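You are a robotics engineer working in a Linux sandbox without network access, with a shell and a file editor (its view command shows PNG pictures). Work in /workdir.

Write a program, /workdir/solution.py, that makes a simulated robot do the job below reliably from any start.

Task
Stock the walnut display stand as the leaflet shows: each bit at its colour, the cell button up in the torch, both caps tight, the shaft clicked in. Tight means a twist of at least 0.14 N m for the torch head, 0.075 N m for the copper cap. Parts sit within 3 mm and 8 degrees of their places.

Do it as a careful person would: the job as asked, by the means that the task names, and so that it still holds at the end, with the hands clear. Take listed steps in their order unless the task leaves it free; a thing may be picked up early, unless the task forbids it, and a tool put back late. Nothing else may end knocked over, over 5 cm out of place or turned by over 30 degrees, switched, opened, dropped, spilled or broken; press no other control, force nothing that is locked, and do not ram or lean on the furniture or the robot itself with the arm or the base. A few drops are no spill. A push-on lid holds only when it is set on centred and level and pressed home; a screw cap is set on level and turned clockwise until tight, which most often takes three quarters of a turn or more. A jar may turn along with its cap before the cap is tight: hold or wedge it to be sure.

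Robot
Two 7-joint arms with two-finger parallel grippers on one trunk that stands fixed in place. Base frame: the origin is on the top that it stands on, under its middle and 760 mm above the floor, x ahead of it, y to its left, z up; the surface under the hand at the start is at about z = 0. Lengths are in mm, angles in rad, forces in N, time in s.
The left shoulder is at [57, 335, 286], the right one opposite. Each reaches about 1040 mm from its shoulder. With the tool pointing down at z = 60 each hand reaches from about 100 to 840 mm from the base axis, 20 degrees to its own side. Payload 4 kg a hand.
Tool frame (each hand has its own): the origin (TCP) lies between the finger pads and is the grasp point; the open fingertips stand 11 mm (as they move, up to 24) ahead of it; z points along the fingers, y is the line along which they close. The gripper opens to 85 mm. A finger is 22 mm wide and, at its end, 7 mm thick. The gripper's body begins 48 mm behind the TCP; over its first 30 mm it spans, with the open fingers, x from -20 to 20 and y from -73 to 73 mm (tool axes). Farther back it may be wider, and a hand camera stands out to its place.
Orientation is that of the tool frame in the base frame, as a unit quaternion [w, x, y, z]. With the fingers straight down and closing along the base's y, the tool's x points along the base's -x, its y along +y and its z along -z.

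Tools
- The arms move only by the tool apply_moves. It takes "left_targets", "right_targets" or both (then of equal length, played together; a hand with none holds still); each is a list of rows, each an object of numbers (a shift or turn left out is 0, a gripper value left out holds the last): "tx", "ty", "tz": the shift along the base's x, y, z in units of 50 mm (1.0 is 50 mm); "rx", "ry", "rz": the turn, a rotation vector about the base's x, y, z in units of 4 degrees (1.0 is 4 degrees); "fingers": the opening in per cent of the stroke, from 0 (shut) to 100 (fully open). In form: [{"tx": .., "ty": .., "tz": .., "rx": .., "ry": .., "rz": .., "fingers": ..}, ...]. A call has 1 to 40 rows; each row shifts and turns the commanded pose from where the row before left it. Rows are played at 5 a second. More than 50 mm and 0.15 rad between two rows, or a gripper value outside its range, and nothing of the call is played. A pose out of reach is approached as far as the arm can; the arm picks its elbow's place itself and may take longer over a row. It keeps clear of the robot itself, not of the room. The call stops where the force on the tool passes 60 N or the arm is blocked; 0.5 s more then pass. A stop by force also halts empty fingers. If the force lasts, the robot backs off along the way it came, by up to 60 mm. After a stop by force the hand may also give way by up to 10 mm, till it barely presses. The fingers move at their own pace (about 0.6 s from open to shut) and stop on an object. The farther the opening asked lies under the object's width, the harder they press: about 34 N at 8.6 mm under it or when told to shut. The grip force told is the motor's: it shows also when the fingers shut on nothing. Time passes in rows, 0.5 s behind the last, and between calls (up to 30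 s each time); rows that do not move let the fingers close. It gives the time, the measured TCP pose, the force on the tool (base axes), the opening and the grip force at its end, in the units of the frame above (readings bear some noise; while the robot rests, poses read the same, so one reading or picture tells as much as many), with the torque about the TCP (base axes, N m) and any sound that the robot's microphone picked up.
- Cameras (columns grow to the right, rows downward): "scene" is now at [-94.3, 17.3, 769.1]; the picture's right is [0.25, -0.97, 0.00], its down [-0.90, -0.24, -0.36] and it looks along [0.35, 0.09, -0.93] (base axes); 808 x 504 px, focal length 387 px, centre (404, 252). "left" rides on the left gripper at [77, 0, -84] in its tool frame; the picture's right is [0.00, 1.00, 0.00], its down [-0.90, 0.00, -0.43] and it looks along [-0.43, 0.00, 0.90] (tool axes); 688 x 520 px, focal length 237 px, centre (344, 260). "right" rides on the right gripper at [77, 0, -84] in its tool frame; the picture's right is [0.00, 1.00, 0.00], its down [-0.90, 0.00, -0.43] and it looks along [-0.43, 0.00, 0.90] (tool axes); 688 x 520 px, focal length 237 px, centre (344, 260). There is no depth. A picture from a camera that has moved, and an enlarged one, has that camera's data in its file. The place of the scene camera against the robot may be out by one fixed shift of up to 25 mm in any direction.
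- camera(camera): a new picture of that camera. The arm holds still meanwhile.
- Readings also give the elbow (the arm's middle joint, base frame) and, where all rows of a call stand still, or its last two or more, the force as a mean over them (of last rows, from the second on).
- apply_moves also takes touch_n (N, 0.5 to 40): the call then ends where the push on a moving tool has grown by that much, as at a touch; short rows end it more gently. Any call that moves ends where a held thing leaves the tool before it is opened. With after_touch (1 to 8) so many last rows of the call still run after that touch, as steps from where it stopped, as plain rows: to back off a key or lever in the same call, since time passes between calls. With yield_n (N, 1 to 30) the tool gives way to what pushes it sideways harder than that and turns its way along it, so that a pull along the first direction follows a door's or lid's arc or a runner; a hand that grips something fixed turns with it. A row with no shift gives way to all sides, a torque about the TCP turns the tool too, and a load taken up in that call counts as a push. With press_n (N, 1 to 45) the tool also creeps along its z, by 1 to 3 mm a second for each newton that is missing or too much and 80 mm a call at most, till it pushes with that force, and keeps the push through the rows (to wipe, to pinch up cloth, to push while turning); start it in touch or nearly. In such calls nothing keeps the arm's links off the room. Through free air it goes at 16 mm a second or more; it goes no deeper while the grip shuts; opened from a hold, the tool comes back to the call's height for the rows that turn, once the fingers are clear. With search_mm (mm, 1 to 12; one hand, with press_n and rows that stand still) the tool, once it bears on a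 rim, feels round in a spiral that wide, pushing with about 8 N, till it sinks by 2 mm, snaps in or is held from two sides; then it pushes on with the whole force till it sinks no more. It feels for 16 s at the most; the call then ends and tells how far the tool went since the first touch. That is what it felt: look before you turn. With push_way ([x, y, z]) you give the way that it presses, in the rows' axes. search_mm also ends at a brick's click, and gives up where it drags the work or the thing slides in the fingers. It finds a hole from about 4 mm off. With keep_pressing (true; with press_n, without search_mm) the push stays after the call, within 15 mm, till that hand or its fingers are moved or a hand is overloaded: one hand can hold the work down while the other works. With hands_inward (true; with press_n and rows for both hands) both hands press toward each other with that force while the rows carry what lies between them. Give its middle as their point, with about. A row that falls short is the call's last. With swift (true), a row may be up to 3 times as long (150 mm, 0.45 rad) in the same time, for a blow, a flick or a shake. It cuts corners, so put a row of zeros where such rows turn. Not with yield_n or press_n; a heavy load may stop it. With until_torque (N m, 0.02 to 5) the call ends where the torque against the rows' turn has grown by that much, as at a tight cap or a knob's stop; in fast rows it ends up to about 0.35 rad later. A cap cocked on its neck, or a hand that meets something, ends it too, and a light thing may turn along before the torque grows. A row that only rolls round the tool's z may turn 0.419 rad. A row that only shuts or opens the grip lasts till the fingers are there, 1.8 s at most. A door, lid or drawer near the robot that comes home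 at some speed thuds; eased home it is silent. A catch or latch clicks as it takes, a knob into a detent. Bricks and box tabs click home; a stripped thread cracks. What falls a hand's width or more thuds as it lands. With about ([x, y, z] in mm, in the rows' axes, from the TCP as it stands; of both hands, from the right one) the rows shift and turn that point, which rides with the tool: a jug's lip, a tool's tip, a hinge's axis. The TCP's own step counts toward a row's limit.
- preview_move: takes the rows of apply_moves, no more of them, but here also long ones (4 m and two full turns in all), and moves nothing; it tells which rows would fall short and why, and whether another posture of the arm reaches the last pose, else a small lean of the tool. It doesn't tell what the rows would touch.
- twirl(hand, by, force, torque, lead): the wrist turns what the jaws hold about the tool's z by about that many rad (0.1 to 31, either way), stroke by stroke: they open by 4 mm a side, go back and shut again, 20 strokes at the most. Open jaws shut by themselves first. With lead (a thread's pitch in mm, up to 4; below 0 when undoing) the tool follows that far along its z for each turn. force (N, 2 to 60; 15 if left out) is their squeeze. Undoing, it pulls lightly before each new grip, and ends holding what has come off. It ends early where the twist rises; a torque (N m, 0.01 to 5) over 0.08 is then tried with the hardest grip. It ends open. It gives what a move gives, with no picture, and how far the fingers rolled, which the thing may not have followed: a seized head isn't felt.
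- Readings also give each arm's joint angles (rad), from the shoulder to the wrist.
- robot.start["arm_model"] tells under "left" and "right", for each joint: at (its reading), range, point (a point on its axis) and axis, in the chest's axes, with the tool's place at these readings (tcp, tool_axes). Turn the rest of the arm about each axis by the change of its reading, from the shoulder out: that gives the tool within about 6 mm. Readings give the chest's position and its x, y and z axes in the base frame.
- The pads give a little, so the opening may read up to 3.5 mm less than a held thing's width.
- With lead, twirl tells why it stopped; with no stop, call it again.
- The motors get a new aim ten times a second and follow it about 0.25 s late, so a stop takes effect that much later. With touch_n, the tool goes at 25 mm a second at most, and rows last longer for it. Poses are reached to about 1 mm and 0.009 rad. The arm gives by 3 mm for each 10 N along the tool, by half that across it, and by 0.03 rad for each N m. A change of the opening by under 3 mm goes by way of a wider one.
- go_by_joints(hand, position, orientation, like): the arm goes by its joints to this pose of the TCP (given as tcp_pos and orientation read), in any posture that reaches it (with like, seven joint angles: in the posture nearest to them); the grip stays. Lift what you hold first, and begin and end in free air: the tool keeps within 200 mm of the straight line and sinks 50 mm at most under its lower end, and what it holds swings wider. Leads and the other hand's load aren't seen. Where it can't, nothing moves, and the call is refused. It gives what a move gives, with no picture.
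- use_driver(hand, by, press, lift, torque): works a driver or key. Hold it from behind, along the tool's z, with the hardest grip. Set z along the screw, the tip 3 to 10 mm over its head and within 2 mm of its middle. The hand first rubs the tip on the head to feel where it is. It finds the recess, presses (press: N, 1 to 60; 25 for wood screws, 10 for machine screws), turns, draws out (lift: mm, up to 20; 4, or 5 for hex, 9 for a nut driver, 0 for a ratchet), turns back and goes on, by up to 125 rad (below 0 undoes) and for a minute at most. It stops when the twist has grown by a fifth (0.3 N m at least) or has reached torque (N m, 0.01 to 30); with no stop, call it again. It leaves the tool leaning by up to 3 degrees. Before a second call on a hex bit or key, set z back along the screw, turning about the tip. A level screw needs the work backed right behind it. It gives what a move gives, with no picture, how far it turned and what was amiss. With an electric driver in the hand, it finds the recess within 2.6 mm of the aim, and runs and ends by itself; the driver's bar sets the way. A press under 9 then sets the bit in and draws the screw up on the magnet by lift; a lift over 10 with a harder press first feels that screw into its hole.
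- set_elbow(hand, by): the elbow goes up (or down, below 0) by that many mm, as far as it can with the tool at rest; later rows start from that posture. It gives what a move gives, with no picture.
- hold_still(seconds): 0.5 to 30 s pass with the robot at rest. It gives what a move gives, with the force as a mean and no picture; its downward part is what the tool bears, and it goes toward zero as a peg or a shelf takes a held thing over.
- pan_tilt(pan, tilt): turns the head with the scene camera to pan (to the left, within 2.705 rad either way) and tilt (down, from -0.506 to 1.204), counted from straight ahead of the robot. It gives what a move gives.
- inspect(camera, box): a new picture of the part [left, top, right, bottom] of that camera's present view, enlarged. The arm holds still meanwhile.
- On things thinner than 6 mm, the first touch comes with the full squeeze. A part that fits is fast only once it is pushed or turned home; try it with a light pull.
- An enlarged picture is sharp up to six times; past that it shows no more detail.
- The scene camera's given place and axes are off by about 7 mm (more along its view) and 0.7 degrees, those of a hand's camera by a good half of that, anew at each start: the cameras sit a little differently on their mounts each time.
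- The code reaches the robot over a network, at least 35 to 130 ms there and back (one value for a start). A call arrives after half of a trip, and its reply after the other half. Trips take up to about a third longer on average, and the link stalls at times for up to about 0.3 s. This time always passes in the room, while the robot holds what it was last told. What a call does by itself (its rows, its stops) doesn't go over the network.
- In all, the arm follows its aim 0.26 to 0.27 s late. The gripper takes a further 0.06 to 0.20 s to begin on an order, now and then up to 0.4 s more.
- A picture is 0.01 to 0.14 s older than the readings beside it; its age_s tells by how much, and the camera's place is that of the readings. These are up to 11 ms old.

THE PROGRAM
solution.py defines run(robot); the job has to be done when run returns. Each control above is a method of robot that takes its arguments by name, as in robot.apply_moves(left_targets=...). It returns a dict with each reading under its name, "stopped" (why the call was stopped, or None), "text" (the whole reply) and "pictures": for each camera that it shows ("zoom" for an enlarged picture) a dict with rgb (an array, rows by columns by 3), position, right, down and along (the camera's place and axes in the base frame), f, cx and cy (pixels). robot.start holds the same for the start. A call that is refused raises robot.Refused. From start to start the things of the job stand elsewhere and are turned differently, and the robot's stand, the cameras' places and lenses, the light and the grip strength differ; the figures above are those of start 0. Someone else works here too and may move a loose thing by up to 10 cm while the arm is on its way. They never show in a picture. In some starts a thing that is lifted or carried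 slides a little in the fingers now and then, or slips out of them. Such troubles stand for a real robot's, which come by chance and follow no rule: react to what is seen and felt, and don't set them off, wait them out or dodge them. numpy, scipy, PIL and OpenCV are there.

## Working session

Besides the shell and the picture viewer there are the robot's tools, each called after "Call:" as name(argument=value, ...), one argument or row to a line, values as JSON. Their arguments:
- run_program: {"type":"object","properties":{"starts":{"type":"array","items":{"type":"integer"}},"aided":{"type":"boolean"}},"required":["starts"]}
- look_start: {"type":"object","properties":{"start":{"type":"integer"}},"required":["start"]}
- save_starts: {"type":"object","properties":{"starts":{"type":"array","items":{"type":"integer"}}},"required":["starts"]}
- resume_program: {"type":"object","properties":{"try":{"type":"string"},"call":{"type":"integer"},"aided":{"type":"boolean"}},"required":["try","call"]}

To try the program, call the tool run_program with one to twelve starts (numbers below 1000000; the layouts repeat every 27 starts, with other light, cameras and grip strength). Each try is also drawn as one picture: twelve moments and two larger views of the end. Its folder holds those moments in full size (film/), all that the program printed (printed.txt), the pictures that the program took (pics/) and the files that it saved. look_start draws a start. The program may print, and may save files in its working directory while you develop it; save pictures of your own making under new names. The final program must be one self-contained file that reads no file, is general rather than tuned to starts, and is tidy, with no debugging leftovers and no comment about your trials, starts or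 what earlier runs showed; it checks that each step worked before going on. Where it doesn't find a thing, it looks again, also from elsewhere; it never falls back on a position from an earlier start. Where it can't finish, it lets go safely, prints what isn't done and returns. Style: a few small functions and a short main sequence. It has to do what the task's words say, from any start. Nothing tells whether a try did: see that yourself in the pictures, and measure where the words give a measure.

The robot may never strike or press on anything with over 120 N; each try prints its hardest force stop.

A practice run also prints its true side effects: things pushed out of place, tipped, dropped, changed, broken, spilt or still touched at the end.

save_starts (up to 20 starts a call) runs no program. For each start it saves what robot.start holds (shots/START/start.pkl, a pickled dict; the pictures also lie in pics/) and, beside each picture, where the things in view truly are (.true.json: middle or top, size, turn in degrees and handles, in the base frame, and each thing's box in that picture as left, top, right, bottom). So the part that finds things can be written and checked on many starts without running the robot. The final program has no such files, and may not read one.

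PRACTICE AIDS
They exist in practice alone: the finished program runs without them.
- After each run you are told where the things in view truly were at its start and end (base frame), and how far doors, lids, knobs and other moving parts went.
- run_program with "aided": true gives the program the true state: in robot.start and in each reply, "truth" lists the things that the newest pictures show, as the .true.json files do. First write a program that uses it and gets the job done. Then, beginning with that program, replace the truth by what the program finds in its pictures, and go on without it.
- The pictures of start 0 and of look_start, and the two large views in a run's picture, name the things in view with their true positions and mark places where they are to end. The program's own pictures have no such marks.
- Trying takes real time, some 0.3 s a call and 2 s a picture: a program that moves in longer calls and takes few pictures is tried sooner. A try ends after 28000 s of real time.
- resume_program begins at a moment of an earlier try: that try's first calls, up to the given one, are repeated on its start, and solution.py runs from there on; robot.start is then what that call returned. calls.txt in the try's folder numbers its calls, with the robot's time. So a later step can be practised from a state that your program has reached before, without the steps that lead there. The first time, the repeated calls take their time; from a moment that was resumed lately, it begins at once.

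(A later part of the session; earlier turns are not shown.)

```bash
cd /workdir/dev; cat src/b_vision.py
```

```text
# ---------------------------------------------------------------- vision

def reported_pose(picture):
    axes = np.c_[picture["right"], picture["down"], picture["along"]]
    return rigid(picture["position"], Rotation.from_matrix(axes).as_rotvec())


class View:
    """A picture of a hand's camera."""

    def __init__(self, picture, lens, opening):
        self.focal, self.centre = picture["f"], np.array([picture["cx"], picture["cy"]]) - 0.5
        self.reported, self.lens, self.opening = reported_pose(picture), lens, round(opening)
        self.rgb = cv2.GaussianBlur(np.asarray(picture["rgb"], np.float32), (0, 0), 0.8)
        self.size = np.array(self.rgb.shape[1::-1])

    @property
    def tool(self):
        return self.lens.tool_at(self.reported)

    @property
    def eye(self):
        return self.tool @ self.lens.pose

    def project(self, points):
        seen = apply(inv(self.eye), points)
        return self.centre + self.focal * seen[..., :2] / np.maximum(seen[..., 2:], 10)

    def shows(self, point, margin=0):
        return np.all(np.abs(self.project(point) - self.size / 2) < self.size / 2 - margin)

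    def spots(self, z):
        """The points at height z that the pixels show."""
        slopes = (np.indices(self.size).T - self.centre) / self.focal
        rays = np.insert(slopes, 2, 1, axis=2) @ self.eye[:3, :3].T
        return self.eye[:3, 3] + rays * (z - self.eye[2, 3]) / rays[..., 2:]

    def sample(self, image, pixels):
        flat = pixels.reshape(len(pixels), -1, 2).astype(np.float32)
        values = cv2.remap(image, flat, None, cv2.INTER_LINEAR, borderMode=cv2.BORDER_REPLICATE)
        return values.reshape(pixels.shape[:-1] + image.shape[2:])

    def mask(self, solids, grow=0):
        """The pixels that convex solids cover."""
        mask = np.zeros(self.rgb.shape[:2], np.uint8)
        for solid in solids:
            depths = apply(inv(self.eye), solid)[:, 2] - 15
            near, far = np.nonzero((depths[:, None] <= 0) & (depths > 0))
            cuts = solid[near] + (solid[far] - solid[near]) * (depths[near] / (depths[near] - depths[far]))[:, None]
            if depths.max() > 0:
                pixels = self.project(np.vstack([solid[depths > 0], cuts]))
                cv2.fillConvexPoly(mask, cv2.convexHull(np.round(pixels * 4).astype(np.int32)), 1, shift=2)
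        widen = cv2.dilate if grow > 0 else cv2.erode
        return widen(mask, np.ones((2 * abs(grow) + 1,) * 2, np.uint8)) > 0

    def covers(self, mask, pixels):
        """Which pixels lie under the mask or outside the picture."""
        inside = np.clip(pixels, 4, self.size - 5)
        column, row = np.round(inside).astype(int).T
        return mask[row, column] | np.any(inside != pixels, axis=1)

    def robot(self):
        """The robot's own solids that may be in view."""
        return [apply(self.tool, corners.reshape(-1, 3)) for corners, _ in hand_solids(self.opening)[:10]] + TRUNK


def solids_of(things):
    return [apply(thing.pose, solid) for thing in things for solid in thing.solids]


def board_solids(things):
    return solids_of(thing for thing in things if thing.lines and not isinstance(thing, Part))


def sides_of(loops):
    """The straight pieces of closed lines, as pairs of ends."""
    return np.vstack([np.empty((0, 2, 3)), *(np.stack([loop, np.roll(loop, -1, 0)], 1) for loop in loops)])


def dotted(sides, step):
    """Points along straight pieces, and the pieces' directions."""
    spans = sides[:, 1] - sides[:, 0]
    ends = np.cumsum(norm(spans, axis=1))
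    marks = np.arange(step / 2, ends.max(initial=0), step)
    side = np.searchsorted(ends, marks)
    directions = unit(spans[side])
    return sides[side, 1] - (ends[side] - marks)[:, None] * directions, directions


def prism_edges(solid, eye):
    """The edges of a prism that face an eye; of a round one's sides, only the two outermost."""
    low, high = np.split(solid, 2)
    axis = high.mean(0) - low.mean(0)
    front = np.sum(np.cross(np.roll(low, -1, 0) - low, high - low) * (eye - low), axis=1) > 0
    upright = front | np.roll(front, 1) if len(low) <= 6 else front != np.roll(front, 1)
    return np.vstack([sides_of([low])[front | (axis @ (eye - low[0]) < 0)],
                      sides_of([high])[front | (axis @ (eye - high[0]) > 0)], np.stack([low, high], 1)[upright]])


def faces_eye(loop, eye):
    return eye[2] > loop[:, 2].max() if loop[:, 2].any() else eye[2] < 0


def behind(view, board, points):
    """Which points the face of the stand, a tray or the leaflet hides."""
    face = apply(board.pose, (board.lines + board.holes)[0])
    normal = np.cross(face[1] - face[0], face[2] - face[1])
    beyond = ((points - face[0]) @ normal) * ((view.eye[:3, 3] - face[0]) @ normal) < 0
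    return beyond & view.covers(view.mask([face]), view.project(points)) if beyond.any() else beyond


def may_hide(part, thing, eye):
    """Whether a part may be in front of a thing."""
    if not isinstance(thing, Part):
        return True
    if part.parent is thing:
        return part.heights.max() > thing.heights.max()
    return part is not thing.parent and norm(part.middle - eye) < norm(thing.middle - eye)


def visible_edges(view, thing, others):
    """Points on the thing's edges that the view shows: own place, direction, and whether a hole's."""
    where, eye, is_part = thing.pose, view.eye[:3, 3], isinstance(thing, Part)
    own_eye, step = apply(inv(where), eye), 1.2 if is_part else 2.5
    groups = [(*dotted(sides_of([loop for loop in loops if faces_eye(loop, own_eye)]), step), is_hole)
              for loops, is_hole in ((thing.lines, False), (thing.holes, True))]
    solids = sorted(thing.solids, key=lambda solid: abs(solid[:, 2].mean() - own_eye[2])) if is_part else []
    for k, solid in enumerate(solids):
        points, directions = dotted(prism_edges(solid, own_eye), step)
        front = view.mask([apply(where, nearer) for nearer in solids[:k]], -1)
        shown = ~view.covers(front, view.project(apply(where, points)))
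        groups.append((points[shown], directions[shown], False))
    points, directions = (np.vstack([group[k] for group in groups]) for k in (0, 1))
    is_hole = np.repeat([group[2] for group in groups], [len(group[0]) for group in groups])
    placed = apply(where, points)
    nearer = [other for other in others if isinstance(other, Part) and may_hide(other, thing, eye)]
    hidden = view.covers(view.mask(view.robot() + solids_of(nearer), 4), view.project(placed))
    for other in others if is_part else ():
        if not isinstance(other, Part):
            hidden |= behind(view, other, placed)
        elif other is thing.parent:
            hidden |= placed[:, 2] < other.heights.max()
    return points[~hidden], directions[~hidden], is_hole[~hidden]


def edge_strength(inner, outer, brightness, is_hole):
    """How marked the steps between pairs of colours are; at a hole's rim, only steps out of the dark."""
    step = (outer - inner) / np.sqrt(brightness + 15)
    grey = step.mean(2, keepdims=True)
    return np.where(is_hole[:, None], np.sqrt(3) * grey[..., 0], norm(grey + 2 * (step - grey), axis=2))


def bearings(view, thing, points, directions):
    """For points on edges: the picture's directions along and across, and its pixels per mm."""
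    placed = apply(thing.pose, points)
    along = unit(view.project(apply(thing.pose, points + directions)) - view.project(placed))
    return along, np.c_[-along[:, 1], along[:, 0]], view.focal / apply(inv(view.eye), placed)[:, 2]


class Match:
    """The edges in a picture that lie within reach of a thing's own."""

    def __init__(self, view, thing, others, reach):
        self.view, self.thing = view, thing
        points, directions, is_hole = visible_edges(view, thing, others)
        self.count, self.points, self.clarity = len(points), points[:0], np.zeros(0)
        if self.count < 8:
            return
        pixels = view.project(apply(thing.pose, points))
        along, outward, scale = bearings(view, thing, points, directions)
        steps = np.arange(-int(2 * reach * np.median(scale)) - 3, int(2 * reach * np.median(scale)) + 4) / 2
        strip = sum(view.sample(view.rgb, (pixels + k * along)[:, None] + steps[:, None] * outward[:, None])
                    for k in (-2, -1, 0, 1, 2)) / 5
        slope = edge_strength(strip[:, :-2], strip[:, 2:], strip.mean((1, 2), keepdims=True), is_hole)
        steps = steps[1:-1]
        peak = (slope * np.exp(-0.5 * (steps / scale[:, None] / reach) ** 2))[:, 1:-1].argmax(1) + 1
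        before, top, after = (slope[np.arange(len(peak)), peak + k] for k in (-1, 0, 1))
        offset = steps[peak] + np.clip(0.25 * (before - after) / np.minimum(before - 2 * top + after, -1e-6), -0.5, 0.5)
        found = (top >= before) & (top >= after) & (top > 0.15)
        self.points, self.outward, self.scale = points[found], outward[found], scale[found]
        self.pixels = (pixels + offset[:, None] * outward)[found]
        self.clarity = top[found] / (top[found] + 0.6)

    def errors(self):
        """How far the model's edges are from the picture's."""
        if not len(self.points):
            return np.zeros(0)
        pixels = self.view.project(apply(self.thing.pose, self.points))
        return np.sum((pixels - self.pixels) * self.outward, axis=1) / self.scale


def adjust(pairs, unknowns, others, reaches, matches=None):
    """Moves things till their edges fall on those in the pictures.

    pairs are (view, thing); unknowns are (thing, axes to move in, spread along and about each).
    Matches that are given serve for the first round.
    """
    starts = [thing.pose for thing, _, _ in unknowns]
    spreads = np.concatenate([spread for _, _, spread in unknowns]).astype(float)
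    free, moves = spreads > 0, np.zeros(len(spreads))

    def move(values):
        moves[free] = values
        for (thing, axes, _), start, by in zip(unknowns, starts, moves.reshape(-1, 6)):
            thing.put(thing.parent, axes @ rigid(by[:3], by[3:] * DEG) @ inv(axes) @ start)

    def errors(values):
        move(values)
        off = np.concatenate([match.errors() * match.clarity for match in matches]) / (0.2 * reach)
        return np.r_[np.sign(off) * np.sqrt(np.log1p(off ** 2)), values / spreads[free]]

    for reach in reaches:
        matches = matches or [Match(view, thing, others, reach) for view, thing in pairs]
        move(least_squares(errors, moves[free], max_nfev=8).x)
        matches = None


def tally(views, things, others):
    """How many points on the things' visible edges the pictures bear out, and how many there are."""
    total = count = 0
    for view, thing in itertools.product(views, things):
        match = Match(view, thing, others, 1.5)
        if len(match.points):
            total += np.sum(match.clarity / (1 + (match.errors() * match.scale / (1 + 0.3 * match.scale)) ** 4))
        count += match.count
    return total, count


def support(views, things, others):
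    """The share of the things' visible edges that the pictures bear out, from 0 to 1."""
    total, count = tally(views, things, others)
    return total / (count + 10)


def hunt(views, thing, others, shifts, yaws=(0,)):
    """Gives a thing that one of the shifts and turns at which the pictures show most of its edges."""
    start, centre = thing.pose, rigid(apply(thing.pose, thing.solids[0].mean(0)))
    grain, fits = np.sort(norm(shifts - shifts[0], axis=1))[1], []
    for yaw in yaws:
        thing.put(thing.parent, centre @ pose(yaw=yaw) @ inv(centre) @ start)
        votes, count = -norm(shifts, axis=1) / 100, 10
        for view in views:
            points, directions, is_hole = visible_edges(view, thing, others)
            if len(points):
                _, outward, scale = bearings(view, thing, points, directions)
                pixels = view.project(apply(thing.pose, points)[:, None] + shifts)
                across = (outward * np.maximum(0.6 * grain * scale, 1)[:, None])[:, None]
                inner, outer = view.sample(view.rgb, pixels - across), view.sample(view.rgb, pixels + across)
                strength = np.maximum(edge_strength(inner, outer, outer.mean(2, keepdims=True), is_hole), 0)
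                votes, count = votes + np.sum(strength / (strength + 2), axis=0), count + len(points)
        fits.append((votes.max() / count, rigid(shifts[votes.argmax()]) @ thing.pose))
    thing.put(thing.parent, max(fits, key=lambda fit: fit[0])[1])


def slide(views, thing, others, reaches, spread=20, riders=(), lift=0):
    """Fits a thing that may have shifted and turned a little on the level, or seem lifted; gives its support."""
    centre = apply(thing.pose, thing.solids[0].mean(0))
    turning = spread * 50 / np.ptp(solids_of([thing])[0][:, :2], axis=0).max()
    adjust(list(itertools.product(views, [thing, *riders])),
           [(thing, rigid(centre), (spread, spread, lift, 0, 0, turning))], others, reaches)
    return support(views, [thing, *riders], others)


def refit(views, part, others, reach):
    """Fits a part that is within reach of where it is thought to be; gives its support."""
    yaws = (0,) if part.parent else range(-9, 10, 3)
    hunt(views, part, others, level(np.mgrid[-9:10, -9:10].reshape(2, -1).T * reach / 9, 0), yaws)
    return slide(views, part, others, (1.2, 0.8), 2 if part.parent is None else 0.7)


def refit_loose(view, part, others):
    """The same for a loose part, which is also tried end for end and, if it lies, rolled a little."""
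    start, lowest, fits = part.pose @ rigid(part.centre), part.heights.min(), []
    for flip, roll in itertools.product((0, 180), (0, 30) if part.faces == 6 and abs(start[2, 2]) < 0.5 else (0,)):
        part.local = start @ pose(pitch=flip) @ pose(yaw=roll) @ rigid(-part.centre)
        part.local = raised(part.local, lowest - part.heights.min())
        score = refit([view], part, others, 7)
        total, count = tally([view], [part], others)
        doubt = 1.07 if flip else 1
        if not fits or score > 0.45:
            fits.append(((total - 0.15 * count) / doubt, score, part.local))
    _, score, part.local = max(fits, key=lambda fit: fit[0])
    return score


def fit_load(view, part, others):
    """Fits a held part that may have slid down, or swung a little, between the pads."""
    before, across = part.local, view.tool[:3, 1]
    along = unit([0, 0, 1] - across[2] * across)
    axes = rigid(view.tool[:3, 3])
    axes[:3, :3] = np.c_[np.cross(across, along), across, along]
    gripped = part.heights.max() - apply(view.tool, hand_points(view.opening))[:, 2].min()

    def fit(spread):
        adjust([(view, part)], [(part, axes, (0.4, 0.2, spread, 0.2, 0.4, 0))], others, (1.2, 0.8))
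        return support([view], [part], others)

    score = fit(0.2)
    steady, part.local = blend(before, part.local, 0.6), before
    hunt([view], part, others, np.outer(np.arange(4, -np.clip(gripped, 4, 45), -0.5), along))
    if fit(1) < score + 0.1:
        part.local = steady
< truncated lines 303-335 >
...robot(), 4), pixels.reshape(-1, 2)).reshape(runs.shape)
        total, seen = total + shown * runs / (np.abs(runs) + 0.15), seen + shown
    return gaussian_filter(total / np.maximum(seen, 1), 0.9).astype(np.complex64)


def board_guesses(views, thing, yaws, count=5, cell=3):
    """The poses at which a flat thing's lowest edges agree best with those in the pictures."""
    points, directions = dotted(sides_of(thing.lines + thing.holes), cell / 2)
    z = points[:, 2].min()
    points, directions = points[points[:, 2] < z + 1], directions[points[:, 2] < z + 1]
    shape = (256, 256 if len(views) == 1 else 384)
    cells = (np.moveaxis(np.indices(shape), 0, -1) - np.array(shape) / 2) * cell
    grid = np.dstack([cells + np.mean([view.eye[:2, 3] for view in views], 0), np.full(shape, z)])
    spectrum = fft2(edge_map(views, grid))
    scores = []
    for yaw in yaws:
        rows, columns = np.round(apply(pose(yaw=yaw), points)[:, :2] / cell).astype(int).T
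        kernel = np.zeros(shape, np.complex64)
        np.add.at(kernel, (rows, columns), -(np.exp(1j * yaw * DEG) * (directions @ [1, 1j, 0])) ** 2)
        scores.append(ifft2(spectrum * fft2(kernel).conj()).real)
    scores, guesses = np.array(scores), []
    for _ in range(count):
        k, row, column = np.unravel_index(scores.argmax(), scores.shape)
        guesses.append(pose(*grid[row, column, :2], yaw=yaws[k]))
        alike = np.abs((np.array(yaws) - yaws[k] + 180) % 360 - 180) < 20
        scores[alike, max(row - 8, 0):row + 9, max(column - 8, 0):column + 9] = -np.inf
    return guesses


def find_board(views, thing, riders=(), taken=(), yaws=range(0, 360, 3), lift=0):
    """Finds the stand, a tray or the leaflet away from the things taken; gives its support."""
    whole = len(dotted(sides_of(thing.lines + thing.holes), 2.5)[0])
    fits = [(0, thing.local)]
    for guess in board_guesses(views, thing, yaws):
        if any(norm((guess - other.pose)[:3, 3]) < 100 for other in taken):
            continue
        thing.put(None, guess)
        score = slide(views, thing, riders, (7, 7, 4, 2), riders=riders, lift=lift)
        shown = sum(len(visible_edges(view, thing, [])[0]) for view in views) / whole
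        fits.append((score * min(shown / 0.7, 1), thing.pose))
    score, thing.local = max(fits, key=lambda fit: fit[0])
    return score


def colours(view):
    """Hue in degrees, saturation and value of each pixel; dark pixels count as pale."""
    return cv2.cvtColor((view.rgb * view.lens.gains + 30).astype(np.float32) / 255, cv2.COLOR_RGB2HSV)


def likeness(view, colour):
    """How much each pixel is of a colour, from 0 to 1."""
    hue, leeway, least = colour
    hues, saturations, _ = cv2.split(colours(view))
    off = (hues - hue + 180) % 360 - 180
    return np.exp(-(off / leeway) ** 4) * np.clip((saturations - least) / 0.12 + 0.5, 0, 1)


def novelty(view, earlier=None, gone=()):
    """How much each pixel differs from an earlier picture, from 0 to 1.

    Without one, and where it shows solids that are gone, a pixel is compared with those round it.
    """
    before = cv2.medianBlur(view.rgb.astype(np.uint8), 81).astype(np.float32)
    if earlier:
        kept = ~view.mask(gone, 4)
        before[kept] = earlier.sample(earlier.rgb, earlier.project(view.spots(15)))[kept]
    now, before = np.sqrt(view.rgb + 15), np.sqrt(before + 15)
    step = now - np.clip(now, cv2.erode(before, None), cv2.dilate(before, None))
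    grey = step.mean(2, keepdims=True)
    size = norm(grey + 2 * (step - grey), axis=2)
    return size ** 2 / (size ** 2 + 1)


def cue(view, marks, ignored):
    """A view with layers for outlines: whether a pixel counts, whether it may be the part's, its colour."""
    valid = np.pad(~view.mask(view.robot() + ignored, 2)[1:-1, 1:-1], 1)
    root = np.sqrt(cv2.GaussianBlur(view.rgb, (0, 0), view.focal / 900) + 15)
    tones = 2 * root - root.mean(2, keepdims=True)
    return view, np.dstack([valid, marks * valid]).astype(np.float32), tones


def without_long_patches(view, marks, part):
    """Clears the patches that are much longer than the part can look."""
    _, patches, stats, _ = cv2.connectedComponentsWithStats((marks > 0.3).astype(np.uint8), connectivity=4)
    too_long = np.hypot(*stats[:, 2:4].T) > 2.2 * norm(part.size) * view.focal / view.eye[2, 3]
    return marks * (1 - cv2.dilate((too_long[patches] & (patches > 0)).astype(np.uint8), None))


def marked_spots(cues, part):
    """Points over the table at which the cues meet in a patch of about the part's width, best first."""
    points = np.stack(np.meshgrid(range(20, 660, 4), range(-596, 600, 4), range(3, 60, 8), indexing="ij"), -1)
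    total, blur = 0, np.median(part.size) / 4
    for view, layers, _ in cues:
        sharp, broad = (cv2.GaussianBlur(layers, (0, 0), sigma) for sigma in (blur, 3 * blur + 3))
        sharp[..., 1] -= sharp[..., 0] * broad[..., 1] / (broad[..., 0] + 0.01)
        total = total + view.sample(sharp, view.project(points))
    merit = total[..., 1] / (total[..., 0] + 1)
    while merit.max() > 0.05:
        spot = points[np.unravel_index(merit.argmax(), merit.shape)]
        merit[norm(points - spot, axis=3) < 15 + part.size.max() / 2] = 0
        yield spot


@functools.lru_cache(None)
def outlines(part):
    """300 directions round a part and, as seen from each, 40 points on its outline with their normals."""
    heights, angles = np.linspace(-0.997, 0.997, 300), 2.39996 * np.arange(300)
    towards = np.c_[np.sqrt(1 - heights ** 2)[:, None] * np.c_[np.cos(angles), np.sin(angles)], heights]
    solids, table = [solid - part.centre for solid in part.solids], []
    for toward in towards:
        points, directions = dotted(np.vstack([prism_edges(solid, 1e4 * toward) for solid in solids]), 0.5)
        normals = unit(np.cross(directions, toward))
        points, normals, plane = np.vstack([points, points]), np.vstack([normals, -normals]), null_space([toward])
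        beside = np.insert((points + 0.4 * normals) @ plane, 2, 1, axis=1)
        outside = np.all([(beside @ ConvexHull(solid @ plane).equations.T).max(1) > 0.2 for solid in solids], 0)
        weights = np.cumsum(outside * np.tile(norm(np.cross(directions, toward), axis=1), 2))
        chosen = np.searchsorted(weights, (np.arange(40) + 0.5) / 40 * weights[-1])
        table.append([points[chosen], normals[chosen]])
    return towards, np.array(table)


def outline_scores(cues, part, turns, middles, width):
    """For many poses of a part: how well the marks end, and the colours change, across its outline."""
    towards, table = outlines(part)
    total, count = 0, 40
    for view, layers, tones in cues:
        toward = np.einsum("ni,nij->nj", view.eye[:3, 3] - middles, turns)
        points, normals = np.moveaxis(table[(toward @ towards.T).argmax(1)] @ turns[:, None].swapaxes(2, 3), 1, 0)
        across = max(width, 1.2 * view.eye[2, 3] / view.focal)
        inner, outer = (view.project(middles[:, None] + points + by * normals)
                        for by in (-min(across, part.size.min() / 2), across))
        step = np.sum((view.sample(tones, inner) - view.sample(tones, outer)) ** 2, axis=2)
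        inner, outer = view.sample(layers, inner), view.sample(layers, outer)
        valid = inner[..., 0] * outer[..., 0]
        total = total + np.sum(valid * (inner[..., 1] - outer[..., 1] + 0.6 * step / (step + 6)), axis=1)
        count = count + valid.sum(1)
    return total / count


def outline_fits(cues, part, spot, others):
    """Poses near a spot in which the part's outline fits the cues, with their scores, the best first.

    Swarms of poses on the foot, on the head and lying in eight directions each breed their best.
    Ten swarms rest flat on the table or a board; ten more may lean.
    """
    random = np.random.default_rng(0)
    boards = board_solids(others)
    cues = [(view, *layers) for view, *layers in cues if view.shows(spot)]
    rests = [(0, 0), (0, 180), *((yaw, 90) for yaw in range(0, 360, 45))]
    angles = np.c_[np.repeat(rests * 2, 48, axis=0), random.uniform(0, 360, 960)]
    leans, middles = np.arange(960) >= 480, np.tile(spot, (960, 1))
    for spread in np.geomspace(1, 0.03, 16):
        angles = angles + random.normal(0, spread, (960, 3)) * np.c_[14 + 90 * (angles[:, 1] % 180 == 0), 14 * leans, leans + 20]
        turns = Rotation.from_euler("ZYZ", angles, degrees=True).as_matrix()
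        middles = middles + np.einsum("nij,nj->ni", turns, random.normal(0, spread * (3 + part.size / 6), (960, 3)))
        lowest = middles[:, 2] + (turns[:, 2] @ (part.corners - part.centre).T).min(1)
        middles[:, 2] += np.where(leans, np.clip(lowest, 0, 45), floor_under(middles, boards)) - lowest
        scores = outline_scores(cues, part, turns, middles, 7 * np.sqrt(spread)) * (1 - 0.1 * leans)
        best = np.argsort(-scores.reshape(20, 48))[:, :6] + 48 * np.arange(20)[:, None]
        angles, middles = angles[np.repeat(best, 8)], middles[np.repeat(best, 8)]
    poses = [rigid(middle, turn) @ rigid(-part.centre)
             for middle, turn in zip(middles[::48], Rotation.from_matrix(turns[best[:, 0]]).as_rotvec())]
    return sorted(zip(scores[best[:, 0]], poses), key=lambda fit: -fit[0])


def floor_under(points, solids):
    """The height of the table, or of the highest of the solids, at points."""
    return np.max([block[-1] * (distances(points, block)[0] == 0) for block in footprints(solids)], 0, initial=0)


def nearness(part, point):
    """1 where a part got lost, and a little less far from there."""
    return 1 if part.last is None else 1 - min(norm((point - part.last)[:2]), 600) / 3000


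def sightings(cues, part, others):
    """The middles of up to three places where the part may be, the likeliest first."""
    fits = [outline_fits(cues, part, spot, others)[0] for spot in itertools.islice(marked_spots(cues, part), 12)]
    fits = [(score, apply(where, part.centre)) for score, where in fits]
    fits = sorted(((score * nearness(part, middle), middle) for score, middle in fits), key=lambda fit: -fit[0])
    places = []
    for score, middle in fits:
        if score > 0.7 * fits[0][0] and all(norm(middle - place) > 25 for place in places):
            places.append(middle)
    return places[:3]


def examine(cues, views, part, spot, others):
    """Fits the part near a spot of which there are enlarged views; gives how sure that is, from 0 to 1."""
    parts = solids_of(thing for thing in others if isinstance(thing, Part))
    fits = outline_fits(cues + [cue(view, 0, parts) for view in views], part, spot, others)
    guesses = []
    for score, where in fits:
        if score > 0.8 * fits[0][0] and all(where[:3, 2] @ guess[:3, 2] < 0.99 for guess in guesses):
            guesses.append(where)
    flipped = guesses[0] @ pose(z=2 * part.centre[2], pitch=180)
    homes = [on.pose @ at for on, at in part.places(others) if norm(apply(on.pose @ at, part.centre) - spot) < 35]
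    score = fit_freely(views, part, others, [*guesses[:4], flipped, *homes])
    return (score + outline_scores(cues, part, part.pose[None, :3, :3], part.middle[None], 1.2)[0]) / 2


def fit_freely(views, part, others, guesses):
    """Gives the part that pose near the guesses which explains most edges; gives its support."""
    def fit(guess, reaches, floor):
        part.put(None, guess)
        axes = part.pose @ rigid(part.centre)
        adjust([(view, part) for view in views], [(part, axes, (2, 2, 2, 4, 4, 8))], others, reaches)
        total, count = tally(views, [part], others)
        sunk = max(floor - part.heights.min() - 1.5, 0)
        return total - (0.3 + 0.04 * sunk) * count, part.pose, floor

    fits = []
    for guess, roll in itertools.product(guesses, {24: (0,), 6: (0, 20, 40), 2: (0, 90, 180, 270)}[part.faces]):
        corners = apply(guess @ pose(yaw=roll), part.corners)
        floor = min(corners[:, 2].min(), floor_under(corners, board_solids(others)).max())
        fits.append(fit(guess @ pose(yaw=roll), (2, 1.2), max(floor, 0)))
    fits = [fit(where, (1.2, 0.8), floor) for _, where, floor in sorted(fits, key=lambda fit: -fit[0])[:3]]
    part.local = max(fits, key=lambda fit: fit[0])[1]
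    return support(views, [part], others)


def bare(view, things):
    """The pixels that show known things, or the plain table that they stand on."""
    root = np.sqrt(view.rgb + 15)
    root = cv2.GaussianBlur(root, (0, 0), 1) - cv2.GaussianBlur(root, (0, 0), 6)
    steep = norm(np.dstack(np.gradient(root, axis=(0, 1))), axis=2) > 0.13
    known = view.mask(solids_of(things), 4)
    _, patches = cv2.connectedComponents(known | 1 - cv2.dilate(steep.astype(np.uint8), None), connectivity=4)
    return np.isin(patches, patches[known])


def map_clutter(views, things, screen):
    """How high unknown things may be: space is free where the views see through it to bare table."""
    heights = np.arange(3, 130, 6)
    points = (GROUND[:, :, None] + np.outer(heights, [0, 0, 1])).reshape(-1, 3)
    free = seen = 0
    for view in views:
        pixels = view.project(points)
        shown = ~view.covers(view.mask(view.robot() + screen, 4), pixels)
        free, seen = free + (shown & view.covers(bare(view, things), pixels)), seen + shown
    taken = (free <= seen / 4).reshape(*GROUND.shape[:2], -1)
    taken[(GROUND[..., 0] > 570) | (np.abs(GROUND[..., 1]) > 560)] = True   # too far off to tell glass from air
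    return grey_opening(6 * np.cumprod(taken, axis=2).sum(2), 2)


def needle_turn(view, compass):
    """By how many degrees the compass is turned from its supposed pose, if its needle shows that clearly."""
    points = np.vstack([ring(radius, 72) for radius in range(2, 11)])
    red, green, _ = view.sample(view.rgb, view.project(apply(compass.pose, level(points, 16.5)))).T
    halves = [points[half] @ [1, 1j] for half in (green < 0.55 * red, red < 0.45 * np.median(red))]
    if not all(15 < len(half) < 150 for half in halves):
        return 0
    turn = np.angle((halves[0].mean() - halves[1].mean()) * np.exp(-1j * NEEDLE * DEG)) / DEG
    return turn if abs(turn) > 5 else 0


def side_colour(view, part):
    """The colour of the side of a part's first solid that faces the camera, as a point in a plane."""
    centre = apply(part.pose, part.solids[0].mean(0))
    toward = unit((view.eye[:3, 3] - centre) * [1, 1, 0])
    return spot_colour(view, centre + toward * part.size[1] / 2 + np.outer(np.arange(-6, 3), [0, 0, 1]))


def dot_colour(view, rail, x):
    """The same for the bright dot beside one of the rail's holes."""
    points = apply(rail.pose, level(np.mgrid[-7:8, -2:3].reshape(2, -1).T, 16, x, -6))
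    return spot_colour(view, points[np.argsort(-view.sample(view.rgb, view.project(points)).max(1))[:15]])


def spot_colour(view, points):
    hue, saturation, _ = view.sample(colours(view), view.project(points)).T
    tint = np.minimum(saturation / 0.3, 1) * np.exp(1j * hue * DEG)
    return np.median(tint.real) + 1j * np.median(tint.imag)
```

```bash
cd /workdir/dev; cat lg lh t34.py t20.py rec.py hook.py build.sh ed.py
```

```text
#!/bin/bash
# lg run from to
awk -v a=${2:-0} -v b=${3:-9999} '{n=substr($0,2,4)+0} substr($0,1,1)!="[" || (n>=a && n<=b)' /workdir/runs/$1/log.txt | grep -v '^ \|^Traceback\|^$' | sed -E 's/ [0-9.]+s$//; s/stopped in row/@/; s/ \((left|right) hand\)//; s/ apply / /; s/ +/ /g; s/, /,/g' | cut -c1-${W:-250}
#!/bin/bash
# high-level log
W=${W:-190} /workdir/dev/lg "$@" | grep -v '\] [lr] \(apply\|[0-9]\|go_by\)' | grep -v 'preview\|find_board stand\|slide \(beige\|grey\|leaflet\|stand\) *t*r*a*y* 0.[3-9]\|take_aim'
# close pictures of loose parts: scores of the logged pose and of its variants
exec(open('rec.py').read())
import re,glob
def parse(s):
    m=re.match(r'\((.*?),(.*?),(.*?) y(.*?) t(.*?)\)',s)
    if m: x,y,z,a,t=map(float,m.groups()); return pose(x,y,z,a,180*(t>90))
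    x,y,z,a,t,r=map(float,re.match(r'\((.*?),(.*?),(.*?) z>(.*?) t(.*?) r(.*?)\)',s).groups()); return pose(x,y,z,a,t)@pose(yaw=r)
def cases(pat):
  for d in sorted(glob.glob('/workdir/runs/'+pat)):
    run=d.split('/')[-1]
    if not _os.path.exists(d+'/snap') or not snaps(run): continue
    L=open(d+'/log.txt').read().split('\n'); rec=None
    for a,l in zip(L,L[1:]):
        m=re.match(r'\[ *(\d+) .*refit ([a-z ]+) (\d\.\d+) (\(.*?\))',l)
        if m and 'support' in a:
            n=int(m[1]); rec=rec or load(run)
            if n>=len(rec) or rec[n][0]!='inspect' or not [s for s in snaps(run) if s<n]: continue
            try: b=snap(run,max(s for s in snaps(run) if s<n))
            except Exception as e: continue
            p=next(q for q in b.parts if q.name==m[2]); p.put(None,parse(m[4]))
            yield run,n,b,p,view_of(rec,n,b)
if __name__=='__main__':
  for run,n,b,p,v in cases(sys.argv[1]):
    P=p.pose; s=[]
    for flip in (0,180):
        for roll in (0,30) if p.faces==6 and abs(P[2,2])<.5 else (0,):
            p.local=P@rigid(p.centre)@pose(pitch=flip)@pose(yaw=roll)@rigid(-p.centre)
            p.local=raised(p.local,apply(P,p.corners)[:,2].min()-p.heights.min())
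            s.append(round(refit([v],p,b.things(),7),2))
    print(run[1:3]+run[9:],n,p.name.split()[-1],'L' if abs(P[2,2])<.5 else 'U' if P[2,2]>0 else 'D',*s,'!' if max(s[1:])>s[0]-.05 else '',end=' | ')
exec(open('rec.py').read())
run=sys.argv[1]; rec=load(run); ns=[int(a) for a in sys.argv[2:]]
ims=[]
for n in ns:
    im=cv2.imdecode(rec[n][2]['pictures']['zoom']['rgb'],1).copy(); cv2.putText(im,str(n),(10,30),0,1,(255,255,0),2); ims.append(cv2.resize(im,None,fx=.75,fy=.75))
while len(ims)%3: ims.append(ims[0]*0)
cv2.imwrite('/tmp/o.png',np.vstack([np.hstack(ims[i:i+3]) for i in range(0,len(ims),3)])[...,::-1])
# offline access to a run's record
import pickle,sys,time
exec(open('/workdir/solution.py').read())
from mont import mont
print=_print; _CFG.clear()
class R: pass
def load(run):
    out=[]; f=open(f'/workdir/runs/{run}/rec.pkl','rb')
    while True:
        try: out.append(pickle.load(f))
        except EOFError: break
    return [o for o in out if not isinstance(o[2],str)]
def bench_of(rec):
    r=R(); r.start=rec[0][2]; return Bench(r)
def view_of(rec,n,b):
    name,kw,rep=rec[n]; side=kw['camera']; hand=next(h for h in b.hands if h.side==side)
    k=n-1
    while k>0 and not (rec[k][0] not in('inspect','preview_move') and (rec[k][1].get('hand')==side or side+'_targets' in rec[k][1])): k-=1
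    hand.reply=rec[k][2]; pic=dict(rep['pictures']['zoom']); pic['rgb']=cv2.imdecode(pic['rgb'],1)
    hand.lens.compare(reported_pose(pic),hand.measured); v=View(pic,hand.lens,hand.opening); hand.pose=v.tool; v.raw=pic['rgb']; return v
def pics(rec): return [n for n,r in enumerate(rec) if r[0]=='inspect']
def snap(run,n):
    r=R(); return _load(f'/workdir/runs/{run}/snap/{n}.pkl',r)[0]
def draw(v,things,others=(),k=1):
    im=cv2.resize(v.raw,None,fx=k,fy=k,interpolation=cv2.INTER_CUBIC)
    for t in things:
        p,_,h=visible_edges(v,t,list(others))
        for (x,y),hh in zip(v.project(apply(t.pose,p)),h): cv2.circle(im,(int(((x+.5)*k-.5)*16),int(((y+.5)*k-.5)*16)),10,(0,255,255) if hh else (255,0,255),-1,cv2.LINE_AA,4)
    return im
def crop(v,p,o=(),S=400,span=None,also=()):
    x,y=v.project(p.middle); s=v.focal/norm(v.eye[:3,3]-p.middle); k=S/(s*(span or max(p.length*.9,50)))
    return cv2.warpAffine(draw(v,[p,*also],o,k=k),np.float32([[1,0,S/2-x*k],[0,1,S/2-y*k]]),(S,S))
def held(run):
    """(part name, view, nominal part) for the first put-hover picture of every part in a run"""
    import re
    rec=load(run); log=open(f'/workdir/runs/{run}/log.txt').read().split('\n'); sn=sorted(int(f[:-4]) for f in _os.listdir(f'/workdir/runs/{run}/snap')); out=[]; seen=set()
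    for l in log:
        m=re.match(r'\[ *(\d+) .*fit_load ([a-z ]+) \d',l)
        if m and m[2] not in seen:
            seen.add(m[2]); n=int(m[1]); b=snap(run,max(s for s in sn if s<n)); p=next(q for q in b.parts if q.name==m[2])
            new=next(q for q in make_parts(b.stand,*b.trays) if q.name==p.name); p.solids,p.lines,p.holes=new.solids,new.lines,new.holes
            v=view_of(rec,n,b); h=next(h for h in b.hands if h.side==rec[n][1]['camera'])
            g=max(k for k in range(n) if rec[k][0]=='apply_moves' and [r.get('fingers') for r in rec[k][1].get(h.side+'_targets',[])]==[0])
            i=max(k for k in range(g) if rec[k][0]=='inspect'); vi=view_of(rec,i,b); car=p.parent or p; sight(b,vi,car)
            h.reply=rec[g][2]; loc=inv(h.measured)@p.pose; loc[1,3]=0; h.pose=v.tool; p.parent,p.local=h,loc
            out.append((p,v,b))
    return out
def snaps(run): return sorted(int(f[:-4]) for f in _os.listdir(f'/workdir/runs/{run}/snap') if f.endswith('.pkl'))
class Stop(BaseException): pass
class Fake:
    """gives the recorded replies in turn; state(n, fn) hooks can look at the bench"""
    class Refused(Exception): pass
    def __init__(s,rec,n,stop): s.rec,s.n,s.stop=rec,n,stop; s.start=rec[0][2]
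    def __getattr__(s,name):
        def f(**kw):
            if s.n>=s.stop: raise Stop()
            if name=='preview_move' and s.rec[s.n+1][0]!=name: return {'text':''}
            while s.rec[s.n+1][0]=='preview_move' and name!='preview_move': s.n+=1
            moves=('apply_moves','go_by_joints','twirl')
            if name=='inspect':
                while s.rec[s.n+1][0]!='inspect':
                    s.n+=1; a,k,r=s.rec[s.n]
                    for h in _S['bench'].hands if a in moves else ():
                        if k.get('hand')==h.side or h.side+'_targets' in k: h.reply=r; h.aim=h.pose=h.measured
            if name in moves and s.rec[s.n+1][0]=='inspect': return next(r for a,_,r in s.rec[s.n::-1] if a in moves)
            s.n+=1; a,_,r=s.rec[s.n]; _S['n']=s.n
            r=dict(r); r['pictures']={k:{**v,'rgb':cv2.imdecode(v['rgb'],1)} for k,v in r['pictures'].items()}
            tr=r.get('truth') or {}
            for t in (tr.get('things',[]) if isinstance(tr,dict) else tr): _S['truth'][t['name']]=t
            return r
        return f
_vi=View.__init__
def _vinit(s,picture,*a): _vi(s,picture,*a); s.raw=np.asarray(picture['rgb'])
View.__init__=_vinit
def replay(run,n,stop,log=False):
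    rec=load(run); fake=Fake(rec,n,stop); b,k=_load(f'/workdir/runs/{run}/snap/{n}.pkl',fake)
    _S['log']=sys.stdout if log else None; _S['bench']=b
    try:
        for p in b.parts[k:]: stock(b,p)
    except Stop: pass
    _S['log']=None
    return b
def after(name,fn):
    f=globals()[name]
    def g(*a,**k): r=f(*a,**k); fn(r,*a,**k); return r
    globals()[name]=g


# ================================================================ development hook
import pickle as _pk, json as _json, os as _os, time as _time, traceback as _tb, io as _io
np.set_printoptions(suppress=True, linewidth=250, precision=2)
_CFG = {}
#CFG
_S = dict(n=0, clock=0, log=None, rec=[], bench=None, depth=0, truth={}, armed=None, dropped=set(), imgs={})
def _log(*a):
    if _S['log']: _print(f"[{_S['n']:3d} {_S['clock']:6.1f}]", *a, file=_S['log'], flush=True)
def _p(T):
    if T is None: return 'None'
    tilt = np.arccos(np.clip(T[2, 2], -1, 1)) / DEG
    if 10 < tilt < 170: return f"({T[0,3]:.1f},{T[1,3]:.1f},{T[2,3]:.1f} z>{np.arctan2(T[1,2],T[0,2])/DEG:.0f} t{tilt:.1f} r{np.arctan2(T[2,1],-T[2,0])/DEG:.0f})"
    return f"({T[0,3]:.1f},{T[1,3]:.1f},{T[2,3]:.1f} y{np.arctan2(-T[0,1],T[1,1])/DEG:.1f} t{tilt:.1f})"
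def _tr(part):
    key = {'cell': 'purple cell', 'pen': 'pocket pen', 'pry bar': 'mini pry bar'}.get(part.name, part.name)
    t = next((v for k, v in _S['truth'].items() if k.endswith(key)), None)
    if not t or part.local is None: return ''
    return f" TRUE off {part.middle - t['centre']} tilt {t['tilt']} yaw {t['yaw']}"
class _Rec:
    def __init__(s, robot): s._r = robot; s.start = robot.start; s.Refused = robot.Refused
    def __getattr__(s, name):
        def f(**kw):
            side = kw.get('hand') or kw.get('camera') or ('left' if 'left_targets' in kw else 'right')
            rows = kw.get(side + '_targets', [])
            if name == 'apply_moves' and _S['armed'] and len(rows) >= 4 and 'touch_n' not in kw:
                span, _S['armed'] = _S['armed'], None; k = int(_S['rng'].integers(1, len(rows) - 1))
                rows = [dict(r) for r in rows[:k + 2]]; rows[k]['fingers'] = min((span + 12) / .85, 100)
                _log('FORCED DROP'); f(**{side + '_targets': rows}); r = f(**{side + '_targets': [{'fingers': 0}]}); r['stopped'] = 'drop'; return r
            try: r = getattr(s._r, name)(**kw)
            except s.Refused as e:
                _log('REFUSED', name, str(e)[:300]); raise
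            _S['n'] += 1; _S['clock'] = r.get('clock', _S['clock'])
            tr = r.get('truth')
            for t in (tr.get('things', []) if isinstance(tr, dict) else tr or []): _S['truth'][t['name']] = t
            q = dict(r); q['pictures'] = {k: {**v, 'rgb': cv2.imencode('.png', np.asarray(v['rgb']))[1]} for k, v in r.get('pictures', {}).items()}
            if _S.get('recf'): _pk.dump((name, kw, q), _S['recf']); _S['recf'].flush()
            if name == 'preview_move':
                if 'short' in r['text']: _log('preview', r['text'][:420])
            elif name != 'inspect':
                extra = [l for l in r['text'].split('\n') if not l.startswith(('left_', 'right_', 'chest', 'head', 'clock', 'left j', 'right j', 'truth'))]
                _log('  ', side[0], name[:5], len(rows), {k: v for k, v in kw.items() if k in ('touch_n', 'press_n', 'search_mm', 'by', 'torque')} or '', r[side + '_tcp_pos'], 'F', r[side + '_ft_force'], 'o', r[side + '_opening'], 'j7', round(r[side + '_joint angles'][6], 1), ' | '.join(extra).split('; the commanded pose')[0].replace('the force on the tool changed by as much as was asked', 'TOUCH')[:330])
            return r
        return f
_QUIET = ('find_board', 'examine', 'slide', 'refit', 'fit_load')
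def _wrap(name, show, before=None):
    f = globals()[name]
    def g(*a, **k):
        if before: before(*a, **k)
        t = _time.process_time(); _S['depth'] += name in _QUIET
        try: r = f(*a, **k)
        finally: _S['depth'] -= name in _QUIET
        if _S['depth'] == 0 and show and (m := show(r, *a, **k)): _log(name, m, f'{_time.process_time()-t:.1f}s')
        return r
    globals()[name] = g
_wrap('find_board', lambda r, v, t, *a, **k: f'{t.name} {r:.2f} {_p(t.local)}')
_wrap('slide', lambda r, v, t, *a, **k: f'{t.name} {r:.2f} {_p(t.pose)}')
_wrap('refit', lambda r, v, t, *a, **k: f'{t.name} {r:.2f} {_p(t.pose)}{_tr(t)}')
_wrap('support', lambda r, v, t, *a, **k: f'{[x.name for x in t][:2]} {r:.2f}' if len(v) == 1 else None)
_wrap('fit_freely', None)
_wrap('examine', lambda r, c, v, t, s, o: f'{t.name} {r:.2f} sup {support(v,[t],o):.2f} views {len(v)} {_p(t.pose)}{_tr(t)}')
_wrap('settle', lambda r, b, t: f'{t.name} {t.parent and t.parent.name} {_p(t.pose)}{_tr(t)}')
_wrap('leads_for', lambda r, c, t, *a: f'{t.name} {np.round(r).astype(int).tolist()}')
_wrap('plan_move', lambda r, b, t: 'none' if r is None else f'{t.name} {r.hand.side} cost {r.cost:.1f} pick{_p(t.pose@r.grip.tool)} put{_p(r.goal.pose@r.grip.tool)} span {r.grip.span:.1f} to {r.goal.parent and r.goal.parent.name} drop {r.goal.drop:.0f}')
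_wrap('insert', lambda r, b, h, g, tool: f'{h.load.name} {r} off {(h.measured-tool)[:3,3]} depth {g.depth}')
_wrap('set_on', lambda r, b, h, g, tool: f'{h.load.name} {r} off {(h.measured-tool)[:3,3]}')
def _b4(v, p, *a): _S['was'] = p.pose
_wrap('fit_load', lambda r, v, p, *a: f"{p.name} {r:.2f} moved {v.tool[:3,:3].T@(p.pose-_S['was'])[:3,3]} {v.tool[:3,:3].T@turn_of(p.pose@inv(_S['was']))/DEG}", _b4)
_wrap('fit_swing', lambda r, v, p: f"{p.name} moved {v.tool[:3,:3].T@(p.pose-_S['was'])[:3,3]}" if np.abs(p.pose-_S['was']).max() > 1e-6 else None, _b4)
_wrap('take_aim', lambda r, *a: _p(r))
_wrap('match_bits', lambda r, b, _: [(p.name, p.nest[:2], p.colour and round(p.colour[0])) for p in b.parts[10:16]])
_wrap('calibrate', lambda r, b, v: f'{r} {_p(b.stand.local)} ' + ' '.join(f'{(inv(LENS)@h.lens.local)[:3,3]}{turn_of(inv(LENS)@h.lens.local)/DEG}' for h in b.hands))
def _arm(bench, hand, goal):
    k = bench.parts.index(hand.load)
    if k in _CFG.get('drop', ()) and k not in _S['dropped']: _S['dropped'].add(k); _S['armed'] = hand.span
_wrap('put', None, _arm)
def _snap(bench, part, title='====='):
    _log(title, part.name)
    if not _S.get('recf'): return
    class P(_pk.Pickler):
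        def persistent_id(s, o):
            if isinstance(o, np.ndarray) and o.shape == (520, 688, 3):
                if id(o) not in _S['imgs']:
                    _S['imgs'][id(o)] = (o, f"img{len(_S['imgs'])}.npy"); np.save('snap/' + _S['imgs'][id(o)][1], o.astype(np.float16))
                return _S['imgs'][id(o)][1]
            return 'robot' if isinstance(o, _Rec) else o.__name__ if isinstance(o, type) and o.__name__ in _CLS else None
    _os.makedirs('snap', exist_ok=True)
    with open(f"snap/{_S['n']}.pkl", 'wb') as f: P(f).dump((bench, bench.parts.index(part)))
_CLS = ('Bench', 'Hand', 'Thing', 'Part', 'Lens', 'View')
_wrap('stock', None, _snap)
_wrap('survey', None, lambda b, w, *a: _snap(b, w[0], '--- survey'))
def _load(path, robot):
    class U(_pk.Unpickler):
        def persistent_load(s, i): return robot if i == 'robot' else np.load(_os.path.dirname(path) + '/' + i).astype(np.float32) if i.endswith('.npy') else globals()[i]
    bench, k = U(open(path, 'rb')).load()
    for part, new in zip(bench.parts, make_parts(bench.stand, *bench.trays)):
        for key, value in vars(new).items():
            if key not in ('parent', 'local', 'tray', 'holder', 'nest', 'colour', 'last'): setattr(part, key, value)
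    bench.leaflet.solids = make_leaflet().solids
    return bench, k
_run, _print = run, print
def print(*a, **k):
    if 'file' in k: return _print(*a, **k)
    _log('PRINT', *a)
    if 'drop' in _CFG and 'slipped' in a[0]: return
    _print(f"{_S['clock']:.0f}s", *a); _S['bad'] = _S.get('bad', 0) + 1
    if _S['bad'] >= _CFG.get('maxbad', 99): raise RuntimeError('too many mishaps')
def run(robot):
    _S['log'] = open('log.txt', 'w'); _S['recf'] = open('rec.pkl', 'wb'); rr = _Rec(robot); t0 = _time.time()
    _pk.dump(('start', {}, dict(robot.start)), _S['recf'])
    _S['rng'] = np.random.default_rng(int(np.asarray(robot.start['pictures'].get('left', {'rgb': 0})['rgb']).sum()) + _CFG.get('seed', 0))
    if isinstance(_CFG.get('drop'), int): _CFG['drop'] = list(_S['rng'].choice(18, _CFG['drop'], replace=False))
    try:
        if robot.start['clock'] > 0:
            bench, k = _load(_CFG['snap'], rr); _S['n'] = int(_CFG['snap'].split('/')[-1][:-4])
            rr.start = dict(robot.start); rr.start['pictures'] = _pk.load(open('/workdir/shots/0/start.pkl', 'rb'))['pictures']
            todo = _CFG.get('only', range(k, 18))
        elif 'only' in _CFG:
            bench = Bench(rr); get_bearings(bench); todo = _CFG['only']
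        else: _run(rr); todo = None
        if todo is not None:
            if 'exp' in _CFG: exec(open('/workdir/dev/' + _CFG['exp']).read(), globals()); experiment(bench)
            for k in todo: stock(bench, bench.parts[k])
            _snap(bench, bench.parts[-1])
    except Exception as e:
        _log(_tb.format_exc()); _print(repr(e)[:150])
    _log('real', round(_time.time() - t0), 'cpu', round(_time.process_time()))
#!/bin/bash
# usage: build.sh [clean | python dict]
cd /workdir/dev; cat src/[a-z]_*.py > main.py
if [ "$1" = clean ]; then cp main.py ../solution.py; else (cat main.py; sed "s|^#CFG|_CFG = ${1:-{\}}|" hook.py) > ../solution.py; fi
python3 -m py_compile ../solution.py && wc -l main.py
def sub(f,a,b,n=1):
    p='/workdir/dev/src/'+next(x for x in __import__('os').listdir('/workdir/dev/src') if x.startswith(f)); s=open(p).read()
    assert s.count(a)>=1,(f,a); assert n==0 or s.count(a)==n,(f,a,s.count(a)); open(p,'w').write(s.replace(a,b))
def func(f,name,new):
    """replace the top-level def/class `name` (with its decorators) by new"""
    import re
    p='/workdir/dev/src/'+next(x for x in __import__('os').listdir('/workdir/dev/src') if x.startswith(f)); s=open(p).read()
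    m=re.search(r'^(@.*\n)*(def|class) '+name+r'\b',s,re.M); assert m,name
    e=re.search(r'\n\n\n(?=\S)',s[m.end():]); end=m.end()+e.end() if e else len(s)
    new=new.strip('\n'); open(p,'w').write(s[:m.start()]+(new+('\n\n\n' if e else '\n') if new else '')+s[end:])
```

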